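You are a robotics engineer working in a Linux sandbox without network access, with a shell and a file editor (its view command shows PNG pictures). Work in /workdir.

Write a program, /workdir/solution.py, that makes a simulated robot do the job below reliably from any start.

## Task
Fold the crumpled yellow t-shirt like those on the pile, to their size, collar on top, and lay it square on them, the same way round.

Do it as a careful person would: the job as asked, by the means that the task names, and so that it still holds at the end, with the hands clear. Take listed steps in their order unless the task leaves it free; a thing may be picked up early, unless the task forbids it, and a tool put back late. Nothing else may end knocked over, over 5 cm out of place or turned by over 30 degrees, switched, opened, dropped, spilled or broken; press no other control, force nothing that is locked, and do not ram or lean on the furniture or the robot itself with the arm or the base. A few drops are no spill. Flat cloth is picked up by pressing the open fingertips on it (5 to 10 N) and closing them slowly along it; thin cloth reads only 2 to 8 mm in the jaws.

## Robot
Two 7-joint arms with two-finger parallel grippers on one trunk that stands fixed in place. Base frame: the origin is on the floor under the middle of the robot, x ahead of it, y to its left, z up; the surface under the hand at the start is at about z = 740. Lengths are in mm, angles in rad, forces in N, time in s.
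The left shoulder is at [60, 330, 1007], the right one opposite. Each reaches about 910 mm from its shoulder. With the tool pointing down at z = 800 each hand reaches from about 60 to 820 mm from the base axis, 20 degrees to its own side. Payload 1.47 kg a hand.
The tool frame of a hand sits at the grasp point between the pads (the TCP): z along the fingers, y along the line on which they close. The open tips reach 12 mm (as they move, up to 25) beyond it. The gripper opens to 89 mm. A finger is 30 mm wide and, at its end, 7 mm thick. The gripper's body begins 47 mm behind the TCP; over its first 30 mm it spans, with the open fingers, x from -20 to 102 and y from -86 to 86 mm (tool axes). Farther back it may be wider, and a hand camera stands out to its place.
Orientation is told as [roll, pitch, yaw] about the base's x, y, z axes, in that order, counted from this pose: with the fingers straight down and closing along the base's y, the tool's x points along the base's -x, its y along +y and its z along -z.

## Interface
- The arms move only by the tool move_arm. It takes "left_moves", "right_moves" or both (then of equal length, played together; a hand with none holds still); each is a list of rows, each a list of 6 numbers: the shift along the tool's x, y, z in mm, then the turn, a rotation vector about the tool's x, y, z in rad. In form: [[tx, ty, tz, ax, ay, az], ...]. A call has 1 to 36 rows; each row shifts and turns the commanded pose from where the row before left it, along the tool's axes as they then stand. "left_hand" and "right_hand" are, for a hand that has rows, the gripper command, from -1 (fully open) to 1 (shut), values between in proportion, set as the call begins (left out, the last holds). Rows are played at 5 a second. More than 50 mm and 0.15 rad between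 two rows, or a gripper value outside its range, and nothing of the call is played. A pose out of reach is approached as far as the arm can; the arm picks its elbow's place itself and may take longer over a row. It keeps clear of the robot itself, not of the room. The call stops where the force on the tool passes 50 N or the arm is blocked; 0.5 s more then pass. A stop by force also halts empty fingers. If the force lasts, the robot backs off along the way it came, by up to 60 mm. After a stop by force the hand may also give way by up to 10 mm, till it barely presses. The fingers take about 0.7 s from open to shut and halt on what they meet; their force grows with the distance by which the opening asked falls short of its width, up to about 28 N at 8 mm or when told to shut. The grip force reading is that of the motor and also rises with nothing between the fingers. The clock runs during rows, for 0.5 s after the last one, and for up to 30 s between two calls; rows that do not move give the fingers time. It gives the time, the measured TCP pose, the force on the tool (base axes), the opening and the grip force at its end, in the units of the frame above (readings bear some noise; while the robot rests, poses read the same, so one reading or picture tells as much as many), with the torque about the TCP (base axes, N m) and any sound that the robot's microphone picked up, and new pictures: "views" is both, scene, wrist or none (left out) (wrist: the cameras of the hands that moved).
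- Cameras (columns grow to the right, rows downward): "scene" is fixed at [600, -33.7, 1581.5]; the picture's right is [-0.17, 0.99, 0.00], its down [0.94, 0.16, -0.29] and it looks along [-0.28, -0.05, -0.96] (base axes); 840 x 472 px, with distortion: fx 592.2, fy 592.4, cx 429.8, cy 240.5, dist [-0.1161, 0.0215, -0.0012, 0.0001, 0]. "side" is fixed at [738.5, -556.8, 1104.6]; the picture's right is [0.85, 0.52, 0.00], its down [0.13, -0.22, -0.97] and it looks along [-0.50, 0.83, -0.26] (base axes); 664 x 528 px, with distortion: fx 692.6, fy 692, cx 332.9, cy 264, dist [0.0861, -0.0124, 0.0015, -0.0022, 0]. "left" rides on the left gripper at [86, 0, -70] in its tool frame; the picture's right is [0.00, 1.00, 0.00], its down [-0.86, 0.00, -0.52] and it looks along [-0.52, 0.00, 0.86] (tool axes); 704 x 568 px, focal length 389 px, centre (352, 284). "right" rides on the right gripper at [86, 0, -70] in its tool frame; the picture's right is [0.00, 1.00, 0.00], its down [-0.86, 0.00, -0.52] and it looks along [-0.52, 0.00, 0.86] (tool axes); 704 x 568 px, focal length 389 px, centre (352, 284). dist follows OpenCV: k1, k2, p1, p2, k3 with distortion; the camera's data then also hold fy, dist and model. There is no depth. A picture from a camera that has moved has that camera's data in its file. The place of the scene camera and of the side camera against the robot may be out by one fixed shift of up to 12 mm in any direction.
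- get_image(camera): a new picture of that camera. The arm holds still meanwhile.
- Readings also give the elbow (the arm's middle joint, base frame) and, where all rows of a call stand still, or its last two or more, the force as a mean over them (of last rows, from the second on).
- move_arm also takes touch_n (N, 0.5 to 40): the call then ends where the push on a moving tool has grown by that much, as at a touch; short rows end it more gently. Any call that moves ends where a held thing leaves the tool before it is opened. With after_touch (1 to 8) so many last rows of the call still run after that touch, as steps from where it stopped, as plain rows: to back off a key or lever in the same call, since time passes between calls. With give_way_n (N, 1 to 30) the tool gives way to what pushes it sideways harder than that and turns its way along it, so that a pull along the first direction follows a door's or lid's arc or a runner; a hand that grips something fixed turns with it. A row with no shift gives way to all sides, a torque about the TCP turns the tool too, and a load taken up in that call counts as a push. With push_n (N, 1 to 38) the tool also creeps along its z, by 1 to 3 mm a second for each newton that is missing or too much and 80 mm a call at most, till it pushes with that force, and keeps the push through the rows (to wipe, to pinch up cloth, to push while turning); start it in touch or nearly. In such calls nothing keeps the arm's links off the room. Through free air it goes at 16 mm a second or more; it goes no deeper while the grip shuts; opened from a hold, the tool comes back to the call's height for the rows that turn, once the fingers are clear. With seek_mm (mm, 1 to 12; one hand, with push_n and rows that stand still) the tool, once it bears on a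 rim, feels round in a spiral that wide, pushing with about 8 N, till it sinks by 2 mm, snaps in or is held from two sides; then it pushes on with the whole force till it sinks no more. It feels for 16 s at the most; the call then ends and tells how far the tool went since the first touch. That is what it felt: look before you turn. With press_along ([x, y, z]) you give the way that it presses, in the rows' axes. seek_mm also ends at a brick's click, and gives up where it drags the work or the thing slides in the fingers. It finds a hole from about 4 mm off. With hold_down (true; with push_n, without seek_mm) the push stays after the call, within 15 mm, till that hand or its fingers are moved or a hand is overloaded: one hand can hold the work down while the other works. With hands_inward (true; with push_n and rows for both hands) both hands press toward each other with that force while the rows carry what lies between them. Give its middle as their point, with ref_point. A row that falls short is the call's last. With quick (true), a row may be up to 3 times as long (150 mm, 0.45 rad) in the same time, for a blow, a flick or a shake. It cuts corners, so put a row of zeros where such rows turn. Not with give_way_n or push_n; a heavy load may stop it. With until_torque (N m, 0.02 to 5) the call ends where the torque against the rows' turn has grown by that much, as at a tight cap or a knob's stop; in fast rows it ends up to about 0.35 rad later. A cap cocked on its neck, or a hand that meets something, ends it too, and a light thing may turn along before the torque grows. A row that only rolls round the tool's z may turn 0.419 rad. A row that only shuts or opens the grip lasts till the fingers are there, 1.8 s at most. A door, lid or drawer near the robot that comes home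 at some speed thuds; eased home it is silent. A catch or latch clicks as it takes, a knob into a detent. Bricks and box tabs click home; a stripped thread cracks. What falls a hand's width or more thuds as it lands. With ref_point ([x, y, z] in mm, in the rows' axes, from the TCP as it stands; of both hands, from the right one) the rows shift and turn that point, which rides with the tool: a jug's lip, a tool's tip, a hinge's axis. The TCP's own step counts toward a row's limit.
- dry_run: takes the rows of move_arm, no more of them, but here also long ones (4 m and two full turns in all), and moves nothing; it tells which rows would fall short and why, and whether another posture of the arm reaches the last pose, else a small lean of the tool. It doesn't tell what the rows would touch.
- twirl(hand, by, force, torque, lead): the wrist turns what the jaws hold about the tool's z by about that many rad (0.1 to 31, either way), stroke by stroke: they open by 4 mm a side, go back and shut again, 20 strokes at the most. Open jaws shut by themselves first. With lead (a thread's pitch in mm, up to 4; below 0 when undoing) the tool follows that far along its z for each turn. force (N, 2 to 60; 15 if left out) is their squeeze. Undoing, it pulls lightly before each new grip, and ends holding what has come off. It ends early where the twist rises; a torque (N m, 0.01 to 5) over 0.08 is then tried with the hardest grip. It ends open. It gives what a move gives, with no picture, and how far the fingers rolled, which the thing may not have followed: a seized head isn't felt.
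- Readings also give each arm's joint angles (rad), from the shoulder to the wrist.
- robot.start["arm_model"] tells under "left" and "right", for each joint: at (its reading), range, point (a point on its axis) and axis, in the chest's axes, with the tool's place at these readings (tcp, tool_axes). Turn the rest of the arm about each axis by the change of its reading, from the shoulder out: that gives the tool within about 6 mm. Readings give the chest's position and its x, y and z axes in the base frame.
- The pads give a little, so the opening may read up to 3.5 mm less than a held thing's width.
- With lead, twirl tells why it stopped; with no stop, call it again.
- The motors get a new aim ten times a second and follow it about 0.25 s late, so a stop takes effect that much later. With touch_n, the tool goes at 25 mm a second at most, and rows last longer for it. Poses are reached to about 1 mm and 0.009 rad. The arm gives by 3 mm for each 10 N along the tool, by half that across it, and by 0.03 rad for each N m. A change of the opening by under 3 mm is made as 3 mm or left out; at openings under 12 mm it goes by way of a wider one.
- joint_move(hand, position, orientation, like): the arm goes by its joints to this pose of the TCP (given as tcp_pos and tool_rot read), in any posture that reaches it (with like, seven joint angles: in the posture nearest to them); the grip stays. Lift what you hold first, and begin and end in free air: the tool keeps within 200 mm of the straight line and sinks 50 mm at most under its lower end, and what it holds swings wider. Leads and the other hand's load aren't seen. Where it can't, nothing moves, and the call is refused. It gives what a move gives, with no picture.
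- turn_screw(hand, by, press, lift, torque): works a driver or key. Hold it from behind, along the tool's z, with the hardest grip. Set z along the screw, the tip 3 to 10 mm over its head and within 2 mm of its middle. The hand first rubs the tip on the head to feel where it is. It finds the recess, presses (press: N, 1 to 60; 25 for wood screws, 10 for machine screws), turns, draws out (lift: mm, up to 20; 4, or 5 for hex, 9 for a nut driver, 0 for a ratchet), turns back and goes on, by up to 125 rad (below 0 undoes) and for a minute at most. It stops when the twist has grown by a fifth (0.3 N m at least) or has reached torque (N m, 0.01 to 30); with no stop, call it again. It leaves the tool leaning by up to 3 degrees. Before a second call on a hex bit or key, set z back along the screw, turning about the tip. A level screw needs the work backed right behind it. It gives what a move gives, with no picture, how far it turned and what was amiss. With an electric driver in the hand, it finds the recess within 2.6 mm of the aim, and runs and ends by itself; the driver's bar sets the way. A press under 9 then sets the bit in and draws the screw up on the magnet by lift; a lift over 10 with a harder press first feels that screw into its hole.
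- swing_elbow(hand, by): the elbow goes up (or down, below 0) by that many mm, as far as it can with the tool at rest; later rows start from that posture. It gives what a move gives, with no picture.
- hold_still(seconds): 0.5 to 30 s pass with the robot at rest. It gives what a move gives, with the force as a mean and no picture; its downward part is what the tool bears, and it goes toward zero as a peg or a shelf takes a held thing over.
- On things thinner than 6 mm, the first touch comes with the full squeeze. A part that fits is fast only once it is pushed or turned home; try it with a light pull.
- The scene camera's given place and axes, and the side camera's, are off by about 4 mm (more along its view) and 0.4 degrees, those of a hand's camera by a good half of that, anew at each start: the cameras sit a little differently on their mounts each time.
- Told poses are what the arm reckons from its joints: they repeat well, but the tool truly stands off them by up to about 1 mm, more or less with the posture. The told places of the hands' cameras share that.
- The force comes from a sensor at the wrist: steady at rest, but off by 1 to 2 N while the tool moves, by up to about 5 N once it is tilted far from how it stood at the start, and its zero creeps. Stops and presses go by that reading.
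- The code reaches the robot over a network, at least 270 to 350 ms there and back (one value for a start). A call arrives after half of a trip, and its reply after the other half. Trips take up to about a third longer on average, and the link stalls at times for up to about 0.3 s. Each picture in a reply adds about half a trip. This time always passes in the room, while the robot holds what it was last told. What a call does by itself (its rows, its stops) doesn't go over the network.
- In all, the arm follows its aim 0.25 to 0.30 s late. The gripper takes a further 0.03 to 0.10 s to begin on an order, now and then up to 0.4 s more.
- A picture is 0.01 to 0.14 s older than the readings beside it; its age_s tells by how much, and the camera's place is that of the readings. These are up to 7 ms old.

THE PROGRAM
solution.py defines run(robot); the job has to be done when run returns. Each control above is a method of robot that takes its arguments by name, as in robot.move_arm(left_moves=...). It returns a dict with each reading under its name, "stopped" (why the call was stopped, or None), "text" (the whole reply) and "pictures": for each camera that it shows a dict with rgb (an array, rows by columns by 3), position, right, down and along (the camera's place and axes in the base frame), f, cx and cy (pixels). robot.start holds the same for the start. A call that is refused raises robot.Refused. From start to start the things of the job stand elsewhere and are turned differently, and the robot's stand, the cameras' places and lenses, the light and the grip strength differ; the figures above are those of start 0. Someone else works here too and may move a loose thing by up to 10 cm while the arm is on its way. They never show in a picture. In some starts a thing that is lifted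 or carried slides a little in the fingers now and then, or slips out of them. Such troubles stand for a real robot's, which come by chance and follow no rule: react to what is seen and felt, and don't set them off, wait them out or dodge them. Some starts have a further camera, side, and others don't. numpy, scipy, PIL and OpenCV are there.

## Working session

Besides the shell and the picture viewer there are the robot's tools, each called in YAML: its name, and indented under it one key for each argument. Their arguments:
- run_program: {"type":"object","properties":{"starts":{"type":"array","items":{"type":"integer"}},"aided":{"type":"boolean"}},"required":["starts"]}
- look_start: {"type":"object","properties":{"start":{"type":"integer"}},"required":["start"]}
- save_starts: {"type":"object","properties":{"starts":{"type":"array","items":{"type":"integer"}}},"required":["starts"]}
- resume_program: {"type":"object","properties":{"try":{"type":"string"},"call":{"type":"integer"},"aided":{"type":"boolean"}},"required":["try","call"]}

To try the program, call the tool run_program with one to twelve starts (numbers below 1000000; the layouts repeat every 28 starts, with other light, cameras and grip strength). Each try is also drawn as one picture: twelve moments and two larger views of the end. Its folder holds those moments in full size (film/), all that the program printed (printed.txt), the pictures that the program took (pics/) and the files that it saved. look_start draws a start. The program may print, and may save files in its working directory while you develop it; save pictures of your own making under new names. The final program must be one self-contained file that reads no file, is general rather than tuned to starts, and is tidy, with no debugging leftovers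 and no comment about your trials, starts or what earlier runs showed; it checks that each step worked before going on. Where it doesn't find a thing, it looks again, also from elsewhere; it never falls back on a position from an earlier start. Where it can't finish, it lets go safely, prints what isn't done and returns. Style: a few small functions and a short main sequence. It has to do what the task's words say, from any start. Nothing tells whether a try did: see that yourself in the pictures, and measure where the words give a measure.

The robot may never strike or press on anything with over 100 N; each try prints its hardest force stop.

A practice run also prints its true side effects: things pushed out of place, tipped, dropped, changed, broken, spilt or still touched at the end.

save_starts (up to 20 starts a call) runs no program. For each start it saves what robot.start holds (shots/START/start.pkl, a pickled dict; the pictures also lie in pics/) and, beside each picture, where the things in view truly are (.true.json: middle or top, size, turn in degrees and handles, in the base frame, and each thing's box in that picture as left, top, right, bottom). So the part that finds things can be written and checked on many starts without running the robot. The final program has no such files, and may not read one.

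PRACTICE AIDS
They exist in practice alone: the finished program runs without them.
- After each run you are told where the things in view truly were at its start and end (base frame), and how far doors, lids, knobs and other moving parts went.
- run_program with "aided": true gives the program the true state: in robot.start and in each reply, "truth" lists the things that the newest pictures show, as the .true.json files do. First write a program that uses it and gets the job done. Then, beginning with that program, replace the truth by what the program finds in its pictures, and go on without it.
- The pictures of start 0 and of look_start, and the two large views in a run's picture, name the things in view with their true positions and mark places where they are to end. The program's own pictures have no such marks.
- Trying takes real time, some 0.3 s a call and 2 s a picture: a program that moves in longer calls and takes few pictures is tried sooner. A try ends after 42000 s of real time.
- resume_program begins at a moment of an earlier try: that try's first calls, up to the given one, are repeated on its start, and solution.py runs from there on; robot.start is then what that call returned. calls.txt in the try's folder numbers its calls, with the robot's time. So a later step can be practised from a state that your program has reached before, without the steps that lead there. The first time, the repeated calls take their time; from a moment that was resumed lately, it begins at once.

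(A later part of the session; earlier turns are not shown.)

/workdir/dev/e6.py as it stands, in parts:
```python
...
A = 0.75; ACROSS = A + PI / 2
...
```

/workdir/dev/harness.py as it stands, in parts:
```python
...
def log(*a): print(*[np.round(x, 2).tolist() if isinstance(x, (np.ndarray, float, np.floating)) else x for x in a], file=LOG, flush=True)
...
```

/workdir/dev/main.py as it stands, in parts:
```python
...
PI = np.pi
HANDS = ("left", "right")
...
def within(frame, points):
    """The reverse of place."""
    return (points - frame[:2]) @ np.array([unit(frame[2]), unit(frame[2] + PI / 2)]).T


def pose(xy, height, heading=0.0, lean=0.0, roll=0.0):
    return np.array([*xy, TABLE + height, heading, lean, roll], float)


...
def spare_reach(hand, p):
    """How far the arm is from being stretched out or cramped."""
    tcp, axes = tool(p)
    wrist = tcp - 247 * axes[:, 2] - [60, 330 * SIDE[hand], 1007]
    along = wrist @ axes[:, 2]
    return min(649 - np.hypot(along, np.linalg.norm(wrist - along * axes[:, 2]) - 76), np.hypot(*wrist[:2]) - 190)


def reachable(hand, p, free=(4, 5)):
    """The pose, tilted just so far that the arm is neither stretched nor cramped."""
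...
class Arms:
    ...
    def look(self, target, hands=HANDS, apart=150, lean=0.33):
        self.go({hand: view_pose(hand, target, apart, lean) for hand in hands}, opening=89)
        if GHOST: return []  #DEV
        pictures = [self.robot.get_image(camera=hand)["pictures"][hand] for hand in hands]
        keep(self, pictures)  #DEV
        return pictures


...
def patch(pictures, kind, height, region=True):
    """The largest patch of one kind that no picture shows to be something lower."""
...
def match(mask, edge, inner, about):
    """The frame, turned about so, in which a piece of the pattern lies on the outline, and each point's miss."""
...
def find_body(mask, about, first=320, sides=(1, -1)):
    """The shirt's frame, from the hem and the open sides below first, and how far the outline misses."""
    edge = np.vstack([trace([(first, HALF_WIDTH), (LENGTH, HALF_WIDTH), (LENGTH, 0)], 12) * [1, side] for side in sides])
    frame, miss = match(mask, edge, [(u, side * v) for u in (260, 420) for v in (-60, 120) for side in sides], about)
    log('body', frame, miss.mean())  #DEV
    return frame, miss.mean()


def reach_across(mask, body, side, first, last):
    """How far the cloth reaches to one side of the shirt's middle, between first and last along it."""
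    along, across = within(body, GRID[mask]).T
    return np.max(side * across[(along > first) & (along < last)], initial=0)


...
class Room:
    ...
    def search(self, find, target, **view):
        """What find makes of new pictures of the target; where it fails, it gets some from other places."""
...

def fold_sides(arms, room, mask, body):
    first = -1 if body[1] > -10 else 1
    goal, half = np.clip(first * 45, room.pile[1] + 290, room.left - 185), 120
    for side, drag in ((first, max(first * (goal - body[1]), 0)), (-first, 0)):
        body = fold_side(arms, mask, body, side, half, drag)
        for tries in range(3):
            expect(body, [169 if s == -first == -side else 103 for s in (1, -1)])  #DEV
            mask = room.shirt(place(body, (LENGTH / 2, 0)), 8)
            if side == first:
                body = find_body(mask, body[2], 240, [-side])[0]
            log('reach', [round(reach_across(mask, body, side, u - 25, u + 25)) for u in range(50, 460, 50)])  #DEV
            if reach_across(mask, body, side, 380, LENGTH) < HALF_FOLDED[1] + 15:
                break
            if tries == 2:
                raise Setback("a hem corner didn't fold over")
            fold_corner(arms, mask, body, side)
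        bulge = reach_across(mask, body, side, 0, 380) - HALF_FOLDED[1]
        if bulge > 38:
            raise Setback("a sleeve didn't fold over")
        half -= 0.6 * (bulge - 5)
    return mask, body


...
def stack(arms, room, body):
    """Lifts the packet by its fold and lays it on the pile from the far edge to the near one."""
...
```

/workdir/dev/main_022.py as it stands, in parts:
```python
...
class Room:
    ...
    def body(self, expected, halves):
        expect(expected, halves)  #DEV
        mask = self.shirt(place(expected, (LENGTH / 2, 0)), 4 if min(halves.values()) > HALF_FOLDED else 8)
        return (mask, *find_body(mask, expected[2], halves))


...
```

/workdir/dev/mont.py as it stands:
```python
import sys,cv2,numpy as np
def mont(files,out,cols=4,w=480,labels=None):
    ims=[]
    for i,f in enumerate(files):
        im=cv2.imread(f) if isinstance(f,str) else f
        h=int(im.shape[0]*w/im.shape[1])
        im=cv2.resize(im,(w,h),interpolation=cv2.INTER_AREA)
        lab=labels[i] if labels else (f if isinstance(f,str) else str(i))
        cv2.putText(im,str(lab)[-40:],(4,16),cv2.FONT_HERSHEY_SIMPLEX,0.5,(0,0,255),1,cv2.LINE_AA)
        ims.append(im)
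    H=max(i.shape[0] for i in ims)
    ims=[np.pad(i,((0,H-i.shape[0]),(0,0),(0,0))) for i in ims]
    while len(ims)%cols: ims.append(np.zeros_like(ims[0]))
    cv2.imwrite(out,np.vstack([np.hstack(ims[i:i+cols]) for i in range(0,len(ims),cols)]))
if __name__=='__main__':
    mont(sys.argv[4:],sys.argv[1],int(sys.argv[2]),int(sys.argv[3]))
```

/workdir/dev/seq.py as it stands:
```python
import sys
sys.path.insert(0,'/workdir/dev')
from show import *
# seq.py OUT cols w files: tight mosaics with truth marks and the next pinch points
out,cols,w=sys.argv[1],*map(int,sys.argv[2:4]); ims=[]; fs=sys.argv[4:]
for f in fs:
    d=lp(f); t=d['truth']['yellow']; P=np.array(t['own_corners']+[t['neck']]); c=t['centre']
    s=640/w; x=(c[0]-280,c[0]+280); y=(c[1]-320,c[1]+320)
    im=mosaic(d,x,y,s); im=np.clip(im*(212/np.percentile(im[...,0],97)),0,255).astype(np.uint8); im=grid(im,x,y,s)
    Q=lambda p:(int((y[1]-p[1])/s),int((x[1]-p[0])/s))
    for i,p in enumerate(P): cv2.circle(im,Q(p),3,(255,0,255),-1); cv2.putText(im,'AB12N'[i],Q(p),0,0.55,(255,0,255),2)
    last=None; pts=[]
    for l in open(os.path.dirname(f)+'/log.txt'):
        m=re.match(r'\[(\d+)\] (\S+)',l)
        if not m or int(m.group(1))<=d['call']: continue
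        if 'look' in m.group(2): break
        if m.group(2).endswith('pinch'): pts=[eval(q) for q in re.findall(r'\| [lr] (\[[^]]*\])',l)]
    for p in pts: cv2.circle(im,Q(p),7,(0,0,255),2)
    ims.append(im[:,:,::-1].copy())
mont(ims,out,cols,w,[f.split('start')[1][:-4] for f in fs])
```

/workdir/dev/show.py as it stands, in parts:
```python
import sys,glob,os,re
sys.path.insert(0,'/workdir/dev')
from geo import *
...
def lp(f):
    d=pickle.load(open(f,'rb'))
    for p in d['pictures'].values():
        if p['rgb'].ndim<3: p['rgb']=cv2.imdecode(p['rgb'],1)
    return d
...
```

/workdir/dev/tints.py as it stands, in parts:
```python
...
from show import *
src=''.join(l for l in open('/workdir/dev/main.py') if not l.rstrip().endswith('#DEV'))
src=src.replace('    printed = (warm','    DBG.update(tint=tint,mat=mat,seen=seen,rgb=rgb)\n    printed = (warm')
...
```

View /tmp/a.png

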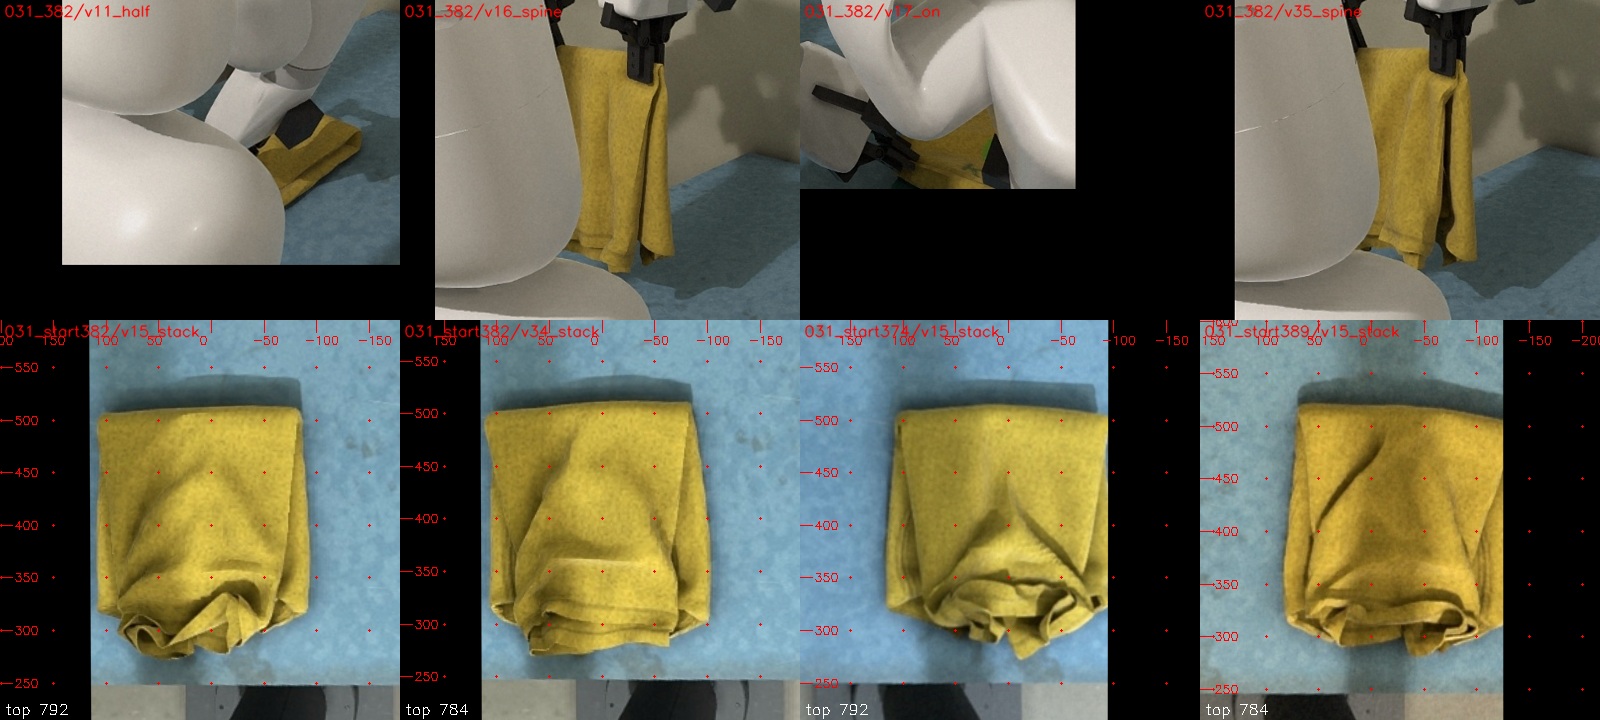

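```bash
cd /workdir && cat > dev/flare.py <<'EOF'
import sys,glob,re,numpy as np
print('try   first | A,B across: strip | packet | lifted | station1 | laid || left open, roll, spine edges, hem edges')
for d in sorted(sum([glob.glob(f'/workdir/runs/{r}_*') for r in sys.argv[1:]],[])):
    L=open(d+'/log.txt').read().split('\n')
    for k in [i for i,l in enumerate(L) if l.startswith('spine')]:
        idx=[i for i in range(k,min(k+60,len(L))) if re.match(r'\[\d+\] stack(.carry)? t=',L[i])][:3]; pin=[i for i in range(k,min(k+40,len(L))) if re.match(r'\[\d+\] stack.pinch t=',L[i])][-1:]
        if len(idx)<3: continue
        out=[]
        try:
          for i in pin+idx:
            P=np.array([eval(q) for q in re.findall(r'\| [lr] (\[[^]]*\])',L[i])]); tr=next(l for l in L[i:] if 'truth' in l)
            C=np.array(eval(re.search(r'\[\[.*\]\]',tr).group(0))); N=np.array(eval(re.search(r'neck (\[.*?\])',tr).group(1)))
            out.append('%4d %4d %4d'%tuple(np.r_[C[:2,1],N[1]]-P[:,1].mean()))
        except Exception as e: continue
        E=[eval(l[6:]) for l in L[:k+1] if l.startswith('edges')][-2]
        o=re.findall(r' o([\d.]+)',L[idx[1]]); att=re.search(r'\| l \[[^]]*\] (\[[^]]*\])',L[idx[1]]).group(1)
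        on=next((l for l in L[k:] if l.startswith('onpile')),'')
        print(d[-12:].replace('start',''),' | '.join(out),'||',o,'%.2f'%eval(att)[2],int(E[0][3]),int(E[1][3]),int(E[0][-1]),int(E[1][-1]),on[7:].replace('.0',''))
EOF
python3 dev/flare.py 027 028 030 031; grep -h -A1 -E '^\[[0-9]+\] \S*(lay_out|lift_hem|stack|fold_side|fold_half|fold_corner|slide_pile|take_ends) t=' runs/0{27,28,30,31}*/log.txt | grep '!' | sed 's/[0-9.]\+/N/g' | sort | uniq -c | sort -rn | cut -c1-220 | head
```

```text
try   first | A,B across: strip | packet | lifted | station1 | laid || left open, roll, spine edges, hem edges
027_283   34  -56    3 |   85  -64    0 |   73  -65    3 |   98  -63   -1 || ['3.6', '7.3'] 1.03 106 -108 95 -83 [-127, -105] [121, 123]
027_285   26   -9   12 |   66  -35    3 |   49  -34    4 |   66  -35    0 || ['6.0', '7.1'] 0.30 99 -87 89 -75 [-129, -109] [107, 103]
027_287   29  -56   14 |   69  -75   11 |   53  -76    3 |   67  -92   14 || ['7.6', '6.3'] 0.00 108 -94 94 -82 [-124.55, -108.92] [122.99, 1025]
027_290    7  -39    6 |   53  -47    4 |   45  -52    8 |   63  -33    7 || ['5.2', '6.7'] 1.00 101 -103 82 -90 [-122.26, -112.74] [110.17, 112]
027_292   23   -1  -11 |   34  -19  -21 |   30  -21  -18 |   44  -15  -13 || ['6.4', '7.2'] 0.12 110 -80 96 -72 [-126.27, -108.38] [112.26, 99.86]
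027_294   36    9   20 |   71  -27   -7 |   52  -30   -7 |   65  -28    3 || ['7.1', '7.1'] 0.07 105 -90 93 -78 [-123.32, -108.39] [1171, 106.1]
027_295    6  -28   11 |   58  -46    4 |   33  -45   14 |   50  -30   12 || ['6.5', '7.2'] 0.95 103 -89 97 -69 [-130.45, -99.41] [118.7, 112.53]
027_299   15  -14    7 |   43  -32    2 |   26  -42    7 |   46  -36   15 || ['6.8', '6.8'] 1.03 108 -88 97 -73 [-124.69, -106.1] [1211, 101.43]
027_301   20    7    4 |   53  -18  -15 |   50  -19  -20 |   59  -23  -26 || ['6.7', '8.1'] 0.00 111 -83 89 -77 [-125, -115] [121, 93]
027_302   30    8   17 |   26  -14   -2 |   24  -15   -5 |   31  -15   -2 || ['7.6', '7.6'] 0.04 104 -89 92 -75 [-125.4, -104.57] [122.38, 98.32]
027_303   25    0    2 |   44  -15   -9 |   36  -21   -2 |   32  -14   -9 || ['6.7', '6.3'] 1.16 109 -84 98 -61 [-117, -111] [121, 107]
028_309   21  -15   19 |   49  -60   10 |   41  -61   11 |   62  -59   12 || ['7.4', '6.2'] 0.35 110 -102 98 -82 [-8, 14, 4, 0] [3, 6, 7, 4]
028_312   20   -6    1 |   19  -29  -16 |   17  -38  -11 |   26  -45  -20 || ['7.5', '6.3'] 1.12 104 -86 91 -71 [-2, 8, -4, -10] [1, 10, 7, 2]
028_315   18   -9   16 |   72  -30    2 |   63  -33   -1 |   77  -33    3 || ['6.9', '7.3'] 0.00 106 -88 100 -74 [-17, 7, 13, -9] [4, 10, 9, 6]
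028_318    8  -26    6 |   35  -33    8 |   24  -35    9 |   47  -24   14 || ['6.0', '6.0'] 1.02 104 -111 83 -93 [6, 11, -8, -3] [2, 9, 7, 2]
028_320   15    1    7 |   43  -19    4 |   30  -17    4 |   47  -20    2 || ['7.5', '6.9'] 0.14 108 -93 97 -72 [10, -5, -6, -7] [3, 2, 7, 2]
028_321   22  -12   13 |   21  -44  -17 |   26  -47    0 | -141 -157 -166 || ['5.9', '6.9'] 1.16 102 -94 89 -79 [-2, 7, 4, 9] [3, 14, 9, 6]
028_321    4  -49   -3 |   53  -72   -5 |   37  -80   -4 |   55  -74   -2 || ['5.6', '7.9'] 1.17 106 -94 92 -68 [-2, 7, 4, 9] [3, 14, 9, 6]
028_329   22    9   21 |   20  -30  -17 |   18  -32  -13 |   52   -8   17 || ['6.4', '6.4'] 0.00 102 -90 98 -72 [2, -2, -1, -13] [2, 5, 6, 2]
028_335   16  -16    4 |   52  -32    1 |   40  -38   13 |   35  -41    0 || ['6.9', '6.3'] 1.20 110 -97 91 -75 [2, 14, 3, -1] [5, 7, 4, 2]
030_339   -3  -38    5 |   23  -31   -3 |   14  -38   -2 |   28  -28   -3 || ['7.6', '6.5'] 1.04 112 -86 94 -74 [8, -6, -10, -2] [3, 2, 9, 4]
030_341   23   10   14 |   43  -24  -10 |   31  -23  -12 |   45  -33  -10 || ['4.8', '6.9'] 0.32 109 -98 89 -76 [2, 9, 2, 1] [5, 8, 5, 4]
030_345   29   -8   17 |   36  -46   -4 |   27  -52   -5 |   41  -41    2 || ['7.6', '7.6'] 0.87 107 -90 97 -80 [3, 3, -1, -5] [3, 7, 5, 3]
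030_350   34    4   14 |   55  -37  -10 |   33  -42  -16 |   45  -40  -19 || ['6.8', '6.8'] 0.07 107 -100 93 -86 [12, 6, -6, -7] [2, 5, 12, 2]
030_352   20   11   24 |   19  -34    0 |   20  -43    6 |   42  -34    1 || ['6.9', '7.3'] 1.12 109 -94 91 -71 [12, 9, -12, -1] [2, 9, 8, 3]
030_357   40    7   25 |   42  -28   11 |   34  -31   10 |   41  -32    6 || ['7.7', '6.4'] 0.00 105 -90 92 -80 [2, 3, 1, -15] [1, 7, 6, 2]
030_360   14  -34    9 |   49  -42   -6 |   44  -40    2 |   56  -40   -3 || ['7.2', '8.4'] 0.23 110 -88 100 -66 [3, 2, -5, -4] [2, 7, 5, 2]
030_361   26  -25   15 |   23  -34   -3 |   23  -40    2 |   32  -28   -5 || ['6.8', '7.2'] 1.03 110 -93 96 -74 [12, 0, -14, -7] [1, 4, 10, 1]
030_362   31   23   18 |   32  -16   -5 |   25  -40    4 |   34  -36   -3 || ['5.5', '6.5'] 1.16 106 -90 96 -75 [3, -1, -2, -10] [2, 4, 6, 2]
031_366   11   11   33 |   24  -27    6 |   17  -35    9 |   36  -34    5 || ['7.6', '6.9'] 0.73 97 -99 91 -74 [2, -1, -5, -5] [3, 6, 9, 3]
031_367    8    8   23 |   19  -16   11 |   19  -26   16 |   30  -23   12 || ['6.7', '6.4'] 1.04 103 -102 99 -70 [1, 6, -8, -4] [2, 8, 8, 1]
031_370   20   -4   11 |   34  -24    0 |   29  -34    0 |   42  -28    7 || ['6.8', '7.3'] 0.74 98 -103 92 -80 [1, 4, 1, -7] [4, 7, 7, 1]
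031_372   23   -4   26 |   36  -35    1 |   26  -41   10 |   24  -28    8 || ['6.0', '6.7'] 1.03 105 -91 95 -67 [-2, -3, -3, -2] [4, 7, 6, 2]
031_374    8  -13   -6 |   38  -38  -19 |   26  -47  -19 |   41  -36  -18 || ['8.0', '6.9'] 1.02 105 -98 76 -87 [-5, 10, -3, -3] [2, 9, 7, 1]
031_375    5  -24  -13 |   44  -38  -14 |   24  -48  -14 |   41  -42  -17 || ['5.9', '6.8'] 1.03 105 -95 92 -85 [1, 6, -3, -5] [3, 7, 6, 5]
031_381   34  -15   26 |   37  -44    7 |   28  -44   10 |   39  -55    4 || ['7.2', '6.5'] 0.30 109 -96 93 -85 [1, 8, 1, -2] [3, 9, 7, 6]
031_382   18   16   -6 |   39   -8  -17 |   99  -28  -24 |   97  -43  -28 || ['5.1', '6.8'] 1.05 99 -93 70 -87 [0, 8, 0, 20] [5, 8, 7, 14]
031_382   14   -6  -19 |   59  -25  -17 |   49  -38  -14 |   58  -29   -6 || ['4.1', '6.1'] 1.06 103 -95 82 -86 [-230, -5, 128, 5] [1, 14, 7, 6]
031_389    1  -28   14 |   28  -75  -12 |   47  -82   -7 |   60  -81   -7 || ['5.3', '7.1'] 1.03 108 -91 100 -67 [-10, 7, 13, 7] [3, 7, 8, 5]
031_395   30  -21   18 |   45  -38   -3 |   35  -46    5 |   47  -40   -1 || ['7.3', '6.3'] 1.06 109 -90 95 -70 [-5, 3, -1, -1] [1, 8, 5, 4]
031_423   20  -25   24 |   40  -51    5 |   22  -50   17 |   37  -42   15 || ['6.8', '7.1'] 1.02 104 -91 92 -75 [-3, -8, -3, 4] [3, 6, 6, 5]
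      3       ! stopped in row N (right hand): the held thing left the tool; the commanded pose is now the measured one
      3       ! left hand : row N (row N: the arm would meet the other arm; short by N mm and N rad)
      2       ! left hand : row N (row N: the arm is stretched; short by N mm and N rad)
      1       ! stopped in row N (right hand): the arm was blocked; the commanded pose is now the measured one
      1       ! stopped in row N (right hand): the arm was blocked (arm near the robot's body); the commanded pose is now the measured one
```

```bash
cd /workdir && python3 - <<'EOF'
import sys,glob,re,numpy as np
for d in sorted(sum([glob.glob(f'/workdir/runs/{r}_*') for r in ('025','027','028','030','031')],[])):
    L=open(d+'/log.txt').read().split('\n')
    for k in [i for i,l in enumerate(L) if l.startswith('spine')]:
        idx=[i for i in range(k,min(k+60,len(L))) if re.match(r'\[\d+\] stack(.carry)? t=',L[i])][:3]; pin=[i for i in range(k,min(k+40,len(L))) if re.match(r'\[\d+\] stack.pinch t=',L[i])][-2:]
        if len(idx)<3: continue
        o=[re.findall(r' o([\d.]+)',L[i])[0] for i in pin[1:]+idx]
        z=[eval(re.findall(r'\| [lr] (\[[^]]*\])',L[i])[0])[2] for i in pin]; F=[eval(re.findall(r'F(\[[^]]*\])',L[i])[0])[2] for i in pin]
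        i=idx[2]; P=np.array([eval(q) for q in re.findall(r'\| [lr] (\[[^]]*\])',L[i])]); tr=next(l for l in L[i:] if 'truth' in l); C=np.array(eval(re.search(r'\[\[.*\]\]',tr).group(0)))
        tr=next(l for l in L[idx[1]:] if 'truth' in l); Z=np.array(eval(re.search(r'\[\[.*\]\]',tr).group(0)))[:,2]; N=eval(re.search(r'neck (\[.*?\])',tr).group(1))[2]
        Fy=[eval(q)[1] for q in re.findall(r'F(\[[^]]*\])',L[idx[1]])]
        print(d[-12:].replace('start',''),' '.join(o),z,F,'A %d'%(C[0,1]-P[:,1].mean()),'z',Z.tolist(),N,Fy)
EOF
grep -B3 -A1 -E 'arm was blocked|held thing left' runs/0{27,28,30,31}*/log.txt | grep -v truth | sed 's/ J\[[^]]*\]//g; s/ F\[[^]]*\]//g' | grep -B1 -E 'arm was blocked|held thing left' | cut -c1-210
```

```text
s/025_0 8.8 8.3 8.3 7.5 [753, 754] [7.4, 8.3] A 46 z [811, 814, 912, 924] 820 [-1.0, 0.6]
/025_10 6.4 5.9 5.9 5.5 [754, 755] [7.3, 8.8] A 49 z [802, 816, 894, 888] 824 [0.0, 0.1]
/025_12 7.2 6.4 6.4 6.4 [754, 754] [6.5, 8.3] A 77 z [810, 815, 925, 899] 822 [-0.8, 0.9]
/025_13 6.8 6.0 6.0 5.6 [753, 755] [4.1, 8.5] A 28 z [818, 827, 867, 866] 812 [-1.2, 0.6]
/025_14 6.5 6.5 6.5 6.5 [750, 751] [7.0, 7.4] A 8 z [823, 825, 940, 908] 838 [-1.6, 1.7]
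s/025_2 8.4 7.6 7.6 7.2 [755, 756] [5.8, 8.3] A 29 z [807, 818, 896, 900] 825 [-1.1, 0.8]
/025_21 4.8 4.3 4.3 4.3 [752, 752] [4.0, 6.2] A 44 z [836, 838, 890, 920] 815 [-1.6, 2.1]
/025_23 6.5 6.1 6.1 5.3 [755, 755] [4.3, 7.0] A 66 z [806, 833, 901, 906] 830 [-0.7, 0.7]
/025_27 8.4 8.0 8.0 7.6 [755, 755] [3.8, 8.1] A 71 z [817, 822, 866, 867] 809 [0.5, 0.0]
s/025_3 7.2 6.7 6.7 6.4 [749, 749] [6.0, 7.6] A 33 z [826, 818, 921, 933] 829 [-1.1, 1.1]
s/025_5 7.6 7.2 7.2 7.2 [752, 753] [6.8, 6.7] A 48 z [832, 816, 895, 956] 831 [-0.4, 0.1]
s/025_7 8.9 7.9 7.9 7.9 [754, 755] [8.1, 8.9] A 91 z [817, 817, 902, 895] 817 [-0.5, 0.4]
027_283 4.7 4.4 3.6 3.6 [751, 753] [6.3, 8.7] A 98 z [791, 858, 925, 906] 829 [0.4, 0.5]
027_285 6.9 6.4 6.0 6.0 [752, 753] [6.2, 8.3] A 66 z [810, 834, 911, 926] 837 [-1.8, 2.4]
027_287 7.6 7.6 7.6 7.3 [752, 753] [6.6, 8.1] A 67 z [841, 842, 896, 927] 817 [-0.6, 0.9]
027_290 6.1 6.1 5.2 4.9 [751, 752] [6.8, 6.7] A 63 z [821, 825, 937, 899] 833 [-3.0, 1.5]
027_292 6.8 6.8 6.4 6.4 [750, 752] [6.3, 8.7] A 44 z [839, 829, 931, 918] 829 [-1.4, 1.6]
027_294 8.5 7.1 7.1 6.9 [751, 753] [6.9, 8.5] A 65 z [818, 834, 896, 912] 826 [-0.5, 0.4]
027_295 7.9 7.2 6.5 6.5 [751, 752] [6.4, 7.9] A 50 z [813, 831, 907, 898] 828 [-1.1, 0.8]
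027_299 7.2 7.2 6.8 6.5 [751, 751] [5.5, 8.0] A 46 z [821, 835, 888, 906] 828 [-1.6, 1.4]
027_301 6.7 6.7 6.7 5.9 [751, 752] [4.9, 6.0] A 59 z [835, 839, 912, 924] 817 [-0.5, 0.2]
027_302 8.0 7.6 7.6 7.1 [751, 752] [6.7, 8.6] A 31 z [837, 845, 934, 926] 826 [-1.5, 1.3]
027_303 8.1 7.0 6.7 6.3 [752, 753] [5.1, 7.2] A 32 z [831, 835, 900, 883] 825 [-0.4, 0.9]
028_309 8.2 7.4 7.4 7.0 [751, 752] [5.8, 7.4] A 62 z [821, 819, 903, 922] 829 [-0.7, 0.2]
028_312 8.4 8.1 7.5 7.2 [752, 753] [7.6, 8.0] A 26 z [824, 823, 916, 883] 836 [-1.0, 0.7]
028_315 6.9 6.9 6.9 5.9 [751, 752] [6.4, 8.5] A 77 z [829, 832, 911, 943] 831 [0.1, 0.1]
028_318 6.4 6.4 6.0 6.0 [752, 752] [6.2, 6.2] A 47 z [821, 840, 883, 902] 840 [-0.3, -0.2]
028_320 8.4 7.5 7.5 7.2 [751, 753] [6.8, 8.4] A 47 z [827, 837, 918, 919] 831 [0.0, 0.6]
028_321 6.3 6.3 5.9 30.0 [753, 754] [3.8, 6.5] A -141 z [830, 824, 907, 881] 832 [-0.5, 0.3]
028_321 7.3 6.9 5.6 5.6 [752, 753] [3.9, 8.2] A 55 z [795, 815, 931, 898] 842 [-0.1, -0.2]
028_329 6.7 6.7 6.4 6.1 [752, 752] [6.5, 7.3] A 52 z [836, 825, 911, 902] 828 [-1.8, 0.4]
028_335 7.3 7.3 6.9 6.3 [752, 754] [4.4, 7.8] A 35 z [843, 836, 892, 882] 823 [0.0, 0.8]
030_339 8.5 7.9 7.6 7.2 [751, 752] [6.7, 7.8] A 28 z [825, 837, 907, 896] 833 [-2.7, 2.9]
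030_341 5.3 4.8 4.8 4.4 [752, 753] [5.4, 7.9] A 45 z [835, 844, 899, 873] 822 [-0.7, 0.3]
030_345 8.4 8.4 7.6 7.6 [752, 752] [4.5, 7.5] A 41 z [826, 838, 914, 904] 825 [0.3, 1.1]
030_350 7.2 6.8 6.8 6.5 [751, 752] [8.1, 7.6] A 45 z [837, 833, 913, 926] 835 [-1.1, 1.1]
030_352 7.6 7.6 6.9 6.9 [750, 752] [5.2, 6.5] A 42 z [829, 835, 898, 895] 841 [-1.5, 1.2]
030_357 7.9 7.7 7.7 7.3 [753, 753] [4.1, 5.9] A 41 z [843, 831, 907, 915] 819 [-0.3, 0.0]
030_360 8.0 7.6 7.2 6.8 [752, 753] [6.3, 7.7] A 56 z [825, 829, 906, 923] 834 [-3.5, 1.4]
030_361 7.6 7.2 6.8 6.8 [752, 752] [5.8, 8.2] A 32 z [831, 828, 906, 896] 840 [-2.5, 1.7]
030_362 6.5 6.5 5.5 5.3 [752, 752] [4.4, 6.7] A 34 z [827, 832, 884, 887] 832 [-1.3, 0.9]
031_366 8.2 7.9 7.6 7.6 [751, 752] [6.9, 7.9] A 36 z [826, 834, 908, 895] 840 [-2.8, 1.6]
031_367 7.0 6.7 6.7 6.4 [751, 752] [5.6, 7.8] A 30 z [821, 833, 889, 900] 847 [-1.8, 2.5]
031_370 7.5 7.3 6.8 6.8 [750, 751] [6.9, 7.2] A 42 z [816, 836, 879, 920] 831 [-0.2, 1.1]
031_372 7.7 6.7 6.0 6.0 [752, 754] [6.8, 8.2] A 24 z [817, 831, 901, 889] 842 [-1.0, 1.5]
031_374 8.8 8.4 8.0 8.0 [751, 752] [7.0, 7.9] A 41 z [817, 818, 907, 887] 843 [-1.6, 0.3]
031_375 6.8 6.8 5.9 5.9 [751, 752] [7.5, 7.0] A 41 z [824, 833, 903, 882] 836 [-1.3, 1.1]
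031_381 7.6 7.2 7.2 6.8 [751, 752] [7.0, 7.1] A 39 z [830, 835, 907, 913] 828 [-0.5, 1.8]
031_382 7.5 6.5 5.1 3.1 [750, 751] [4.8, 7.8] A 97 z [802, 830, 897, 875] 836 [-0.2, 0.3]
031_382 4.8 4.8 4.1 4.1 [752, 753] [4.7, 7.6] A 58 z [807, 836, 875, 887] 833 [-0.8, 0.5]
031_389 5.9 5.6 5.3 4.7 [752, 751] [5.2, 7.5] A 60 z [815, 830, 911, 871] 828 [0.0, -0.2]
031_395 8.0 7.7 7.3 6.6 [750, 751] [8.1, 7.9] A 47 z [828, 830, 904, 889] 835 [-1.1, 1.2]
031_423 8.4 7.1 6.8 6.5 [752, 753] [4.7, 7.6] A 37 z [819, 828, 902, 915] 840 [-1.2, 1.4]
runs/027_start290/log.txt-[125] slide_pile t=319.2 | r [489, -497, 741] [-1.46, 0.75, 0.0] o88.7
runs/027_start290/log.txt:      ! stopped in row 1 (right hand): the held thing left the tool; the commanded pose is now the measured one
--
runs/028_start312/log.txt-[182] open_out.open_out.lay_out t=447.8 | l [637, 89, 1133] [1.58, -0.04, -0.22] o6.0 | r [659, -5, 1002] [1.48, 0.17, -0.08] o3.3
runs/028_start312/log.txt:      ! stopped in row 18 (right hand): the arm was blocked; the commanded pose is now the measured one
--
runs/028_start315/log.txt-[162] stack t=432.1 | l [383, -17, 833] [-1.53, 0.66, 0.71] o5.9 | r [386, -164, 833] [-1.53, -0.06, 0.69] o6.9
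runs/028_start315/log.txt:      ! stopped in row 18 (right hand): the arm was blocked (arm near the robot's body); the commanded pose is now the measured one
--
runs/028_start318/log.txt-[200] return_pile.slide_pile t=515.7 | r [491, -485, 744] [-1.46, 0.75, 0.0] o88.8
runs/028_start318/log.txt:      ! stopped in row 1 (right hand): the held thing left the tool; the commanded pose is now the measured one
--
runs/031_start367/log.txt-[43] open_out.open_out.lift_hem t=109.5 | l [285, 145, 1028] [-0.08, 0.2, 0.0] o3.8 | r [260, -151, 1026] [-0.09, 0.2, 0.0] o0.0
runs/031_start367/log.txt:      ! stopped in row 1 (right hand): the held thing left the tool; the commanded pose is now the measured one
```

```bash
cd /workdir && cat > dev/lag.py <<'EOF'
import sys,glob,re,os
sys.path.insert(0,'/workdir/dev')
import numpy as np
from show import lp
src=''.join(l for l in open('/workdir/dev/main.py') if not l.rstrip().endswith('#DEV'))
M={}; exec(src,M); globals().update({k:v for k,v in M.items() if not k.startswith('__')})
T=[]
for d in sorted(sum([glob.glob(f'/workdir/runs/{r}_*') for r in sys.argv[1:]],[])):
    fs=sorted(glob.glob(d+'/v*.pkl')); names=[re.sub(r'.*v\d+_','',f)[:-4] for f in fs]; L=open(d+'/log.txt').read().split('\n')
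    for k in range(len(fs)):
        prev=[n for n in names[:k] if n!='over']
        if names[k]!='fold_sides' or prev[-1] not in('survey','open_out'): continue
        j=max(i for i in range(k) if names[i] in('survey','open_out'))
        a=lp(fs[j]); mask=patch(list(a['pictures'].values()),'shirt',4); body=find_body(mask,0,240)[0]; first=-1 if body[1]>-10 else 1
        b=lp(fs[k]); m2=patch(list(b['pictures'].values()),'shirt',8); body2=find_body(m2,0,240,[-first])[0]
        m1=patch([b['pictures'][HANDS[first>0]]],'shirt',4); body1=find_body(m1,0,240,[-first])[0]
        ls=[l for l in L if (m:=re.match(r'\[(\d+)\] \S*fold_side t=',l)) and a['call']<int(m.group(1))<b['call']]
        land=np.array(eval(re.findall(r'\| [lr] (\[[^]]*\])',ls[-1])[0]))[:2]
        T.append([first,reach_across(mask,body,first,0,280),first*within(body1,land)[1],reach_across(m2,body1,first,75,125),reach_across(m2,body2,first,75,125)])
        print(d[-12:].replace('start',''),np.round(T[-1]).astype(int).tolist())
T=np.array(T); A=np.c_[np.ones(len(T)),T[:,2],np.maximum(260-T[:,1],0)]; c=np.linalg.lstsq(A,T[:,3],rcond=None)[0]
print(c,T[:,3].std(),(T[:,3]-A@c).std(),np.round(T[:,3]-A@c))
EOF
python3 dev/lag.py 027 028 030 031 | paste - - | column -t -s$'\t' | cut -c1-200; python3 - <<'EOF'
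src=''.join(l for l in open('/workdir/dev/main.py') if not l.rstrip().endswith('#DEV')); exec(src)
for x in (441,491,541,591,641):
    print(x,[(y,round(spare_reach('left',p:=reachable('left',pose((x+167,y+72),309,-PI/2,0.64)))),round(p[4],2),round(p[5],2)) for y in range(-440,-200,30)])
EOF
grep -h 'stack t=' runs/028_start315/log.txt runs/027_start287/log.txt runs/030_start357/log.txt| grep -o '| r.*' | sed 's/ F\[[^]]*\]//g'; grep -H '^pile' runs/028_start335/log.txt runs/030_start362/log.txt runs/027_start303/log.txt
```

```text
441 [(-440, 32, np.float64(1.16), np.float64(0.76)), (-410, 32, np.float64(1.06), np.float64(0.4)), (-380, 32, np.float64(0.94), np.float64(0.27)), (-350, 32, np.float64(0.85), np.float64(0.19)), (-320, 32, np.float64(0.78), np.float64(0.13)), (-290, 32, np.float64(0.72), np.float64(0.08)), (-260, 32, np.float64(0.67), np.float64(0.03)), (-230, 37, np.float64(0.64), np.float64(0.0))]
491 [(-440, 9, np.float64(1.03), np.float64(1.04)), (-410, 32, np.float64(1.0), np.float64(1.08)), (-380, 32, np.float64(1.09), np.float64(0.63)), (-350, 32, np.float64(1.0), np.float64(0.42)), (-320, 32, np.float64(0.92), np.float64(0.31)), (-290, 32, np.float64(0.85), np.float64(0.23)), (-260, 32, np.float64(0.79), np.float64(0.17)), (-230, 32, np.float64(0.74), np.float64(0.12))]
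541 [(-440, -24, np.float64(0.99), np.float64(1.07)), (-410, -2, np.float64(0.95), np.float64(1.13)), (-380, 20, np.float64(0.92), np.float64(1.14)), (-350, 32, np.float64(0.98), np.float64(0.95)), (-320, 32, np.float64(1.01), np.float64(0.67)), (-290, 32, np.float64(0.96), np.float64(0.51)), (-260, 32, np.float64(0.91), np.float64(0.4)), (-230, 32, np.float64(0.85), np.float64(0.32))]
591 [(-440, -58, np.float64(0.93), np.float64(1.14)), (-410, -37, np.float64(0.91), np.float64(1.15)), (-380, -16, np.float64(0.88), np.float64(1.16)), (-350, 3, np.float64(0.86), np.float64(1.17)), (-320, 23, np.float64(0.84), np.float64(1.18)), (-290, 32, np.float64(0.89), np.float64(0.99)), (-260, 32, np.float64(0.92), np.float64(0.78)), (-230, 32, np.float64(0.91), np.float64(0.64))]
641 [(-440, -94, np.float64(0.89), np.float64(1.16)), (-410, -73, np.float64(0.87), np.float64(1.17)), (-380, -54, np.float64(0.85), np.float64(1.18)), (-350, -35, np.float64(0.82), np.float64(1.18)), (-320, -16, np.float64(0.8), np.float64(1.19)), (-290, 2, np.float64(0.78), np.float64(1.2)), (-260, 19, np.float64(0.75), np.float64(1.21)), (-230, 32, np.float64(0.77), np.float64(1.12))]
| r [340, 137, 1040] [-1.52, -0.11, 0.0] o7.3 J[1.4, 0.2, -0.4, 1.6, 0.1, 1.3, 2.5]
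| r [608, -158, 1049] [-1.54, -0.11, 0.0] o7.3 J[0.8, 0.4, -0.7, 1.3, 0.4, 1.5, 1.6]
| r [386, -164, 833] [-1.53, -0.06, 0.69] o6.9 J[0.2, -0.2, 0.9, 3.0, 1.2, -0.4, 1.3]
| r [337, 131, 1040] [-1.56, -0.1, 0.0] o6.3 J[1.0, 0.1, -0.0, 1.6, 0.1, 1.3, 2.5]
| r [596, -164, 1049] [-1.55, -0.1, 0.0] o6.3 J[0.5, 0.3, -0.3, 1.4, 0.2, 1.4, 1.7]
| r [344, -169, 805] [-1.55, 0.01, 0.63] o5.9 J[2.7, 0.5, -1.5, 2.8, 2.1, -0.2, 0.8]
| r [372, 38, 1040] [-1.61, -0.11, 0.0] o6.4 J[0.4, -0.1, 0.4, 1.9, 0.1, 1.3, 2.4]
| r [605, -261, 1049] [-1.56, -0.11, 0.0] o6.4 J[0.1, 0.2, 0.0, 1.5, 0.1, 1.4, 1.6]
| r [347, -269, 813] [-1.56, -0.04, 0.33] o5.9 J[0.1, -0.7, 0.2, 3.2, 0.2, 0.3, 1.7]
runs/028_start335/log.txt:pile [641.11, -284.75] [231.94, 210.31] 1.3
runs/028_start335/log.txt:pile [640.41, -285.57] [233.65, 208.96] 1.1
runs/030_start362/log.txt:pile [587.0, -437.0] [206.0, 230.0] 90.0
runs/030_start362/log.txt:pile [589.0, -438.0] [204.0, 230.0] 90.0
runs/030_start362/log.txt:pile [590.32, -355.83] [229.89, 205.65] 1.02
runs/027_start303/log.txt:pile [595.0, -534.0] [234.0, 208.0] 0.0
runs/027_start303/log.txt:pile [594.48, -535.33] [233.47, 208.45] 1.08
runs/027_start303/log.txt:pile [599.0, -335.0] [206.0, 234.0] 90.0bash: column: command not found
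```

```bash
cd /workdir && python3 dev/lag.py 027 028 030 031 | paste - - - | cut -c1-400; ls runs/031_start374 runs/031_start366 | grep 'survey' | sed 's/.pkl//' | tr '\n' ' '
```

```text
027_283 [-1, 211, 70, 124, 124]	027_285 [-1, 258, 10, 107, 107]	027_287 [-1, 265, 0, 104, 104]
027_290 [1, 260, 18, 125, 123]	027_292 [-1, 273, -13, 94, 94]	027_294 [-1, 268, 3, 108, 108]
027_295 [-1, 257, 14, 106, 106]	027_299 [-1, 259, 8, 104, 103]	027_301 [-1, 270, -6, 102, 102]
027_302 [-1, 258, 11, 105, 104]	027_303 [-1, 257, 16, 107, 109]	028_308 [-1, 256, 21, 117, 115]
028_309 [-1, 252, 24, 123, 124]	028_312 [-1, 269, -2, 105, 105]	028_315 [-1, 253, 14, 103, 103]
028_318 [1, 240, 40, 120, 123]	028_320 [-1, 263, 12, 112, 113]	028_321 [-1, 261, 5, 105, 105]
028_321 [-1, 198, 66, 132, 133]	028_329 [-1, 261, 17, 112, 111]	028_335 [-1, 261, 17, 114, 114]
030_339 [-1, 216, 50, 100, 100]	030_341 [-1, 257, 29, 124, 123]	030_345 [-1, 267, 3, 104, 105]
030_346 [1, 211, 66, 129, 130]	030_350 [-1, 258, 21, 119, 119]	030_352 [-1, 258, 24, 123, 123]
030_354 [1, 211, 71, 128, 127]	030_356 [-1, 228, 60, 135, 135]	030_357 [-1, 267, 11, 113, 112]
030_360 [-1, 258, 20, 112, 111]	030_361 [-1, 266, 9, 111, 114]	030_362 [-1, 221, 46, 102, 103]
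031_366 [-1, 253, 34, 129, 130]	031_367 [-1, 205, 73, 132, 131]	031_370 [-1, 229, 65, 144, 144]
031_370 [-1, 217, 57, 127, 127]	031_372 [-1, 203, 63, 115, 115]	031_374 [1, 207, 66, 131, 131]
031_375 [-1, 217, 46, 103, 104]	031_381 [-1, 265, 15, 113, 113]	031_382 [1, 266, 16, 130, 130]
031_382 [1, 256, 29, 130, 130]	031_389 [-1, 250, 29, 114, 113]	031_395 [-1, 268, 10, 115, 114]
031_423 [-1, 241, 27, 113, 114]	[101.65989656   0.90389299  -0.72233282] 11.310144830985433 5.954876295765525 [ -5.  -2.   3.   6.   4.   3.  -6.  -4.   6.  -5.  -6.  -1.   6.   6.	  -6.  -3.  -1.  -1.  16.  -5.  -3. -15.  -2.   0.   4.   0.   0.  -3.
   2.   1.  -6.   2. -13.   1.   3.   6.   5.  -2.   8. -10.  -2.  14.	   5.  -6.   5.   1.]	
v06_survey v08_survey v24_survey v29_survey v32_survey v34_survey v39_survey v42_survey v47_survey v50_survey v04_survey v06_survey v23_survey v24_survey v27_survey v28_survey v31_survey v32_survey v35_survey v36_survey 
```

```bash
cd /workdir
python3 dev/seq.py /tmp/a.png 4 400 runs/031_start374/v{23,24,27,28}_survey.pkl runs/031_start366/v{29,32,39,42}_survey.pkl $(ls runs/031_start375/v*_survey.pkl | sed -n 3,4p) runs/031_start366/v{47,50}_survey.pkl
```

```text
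(no output)
```

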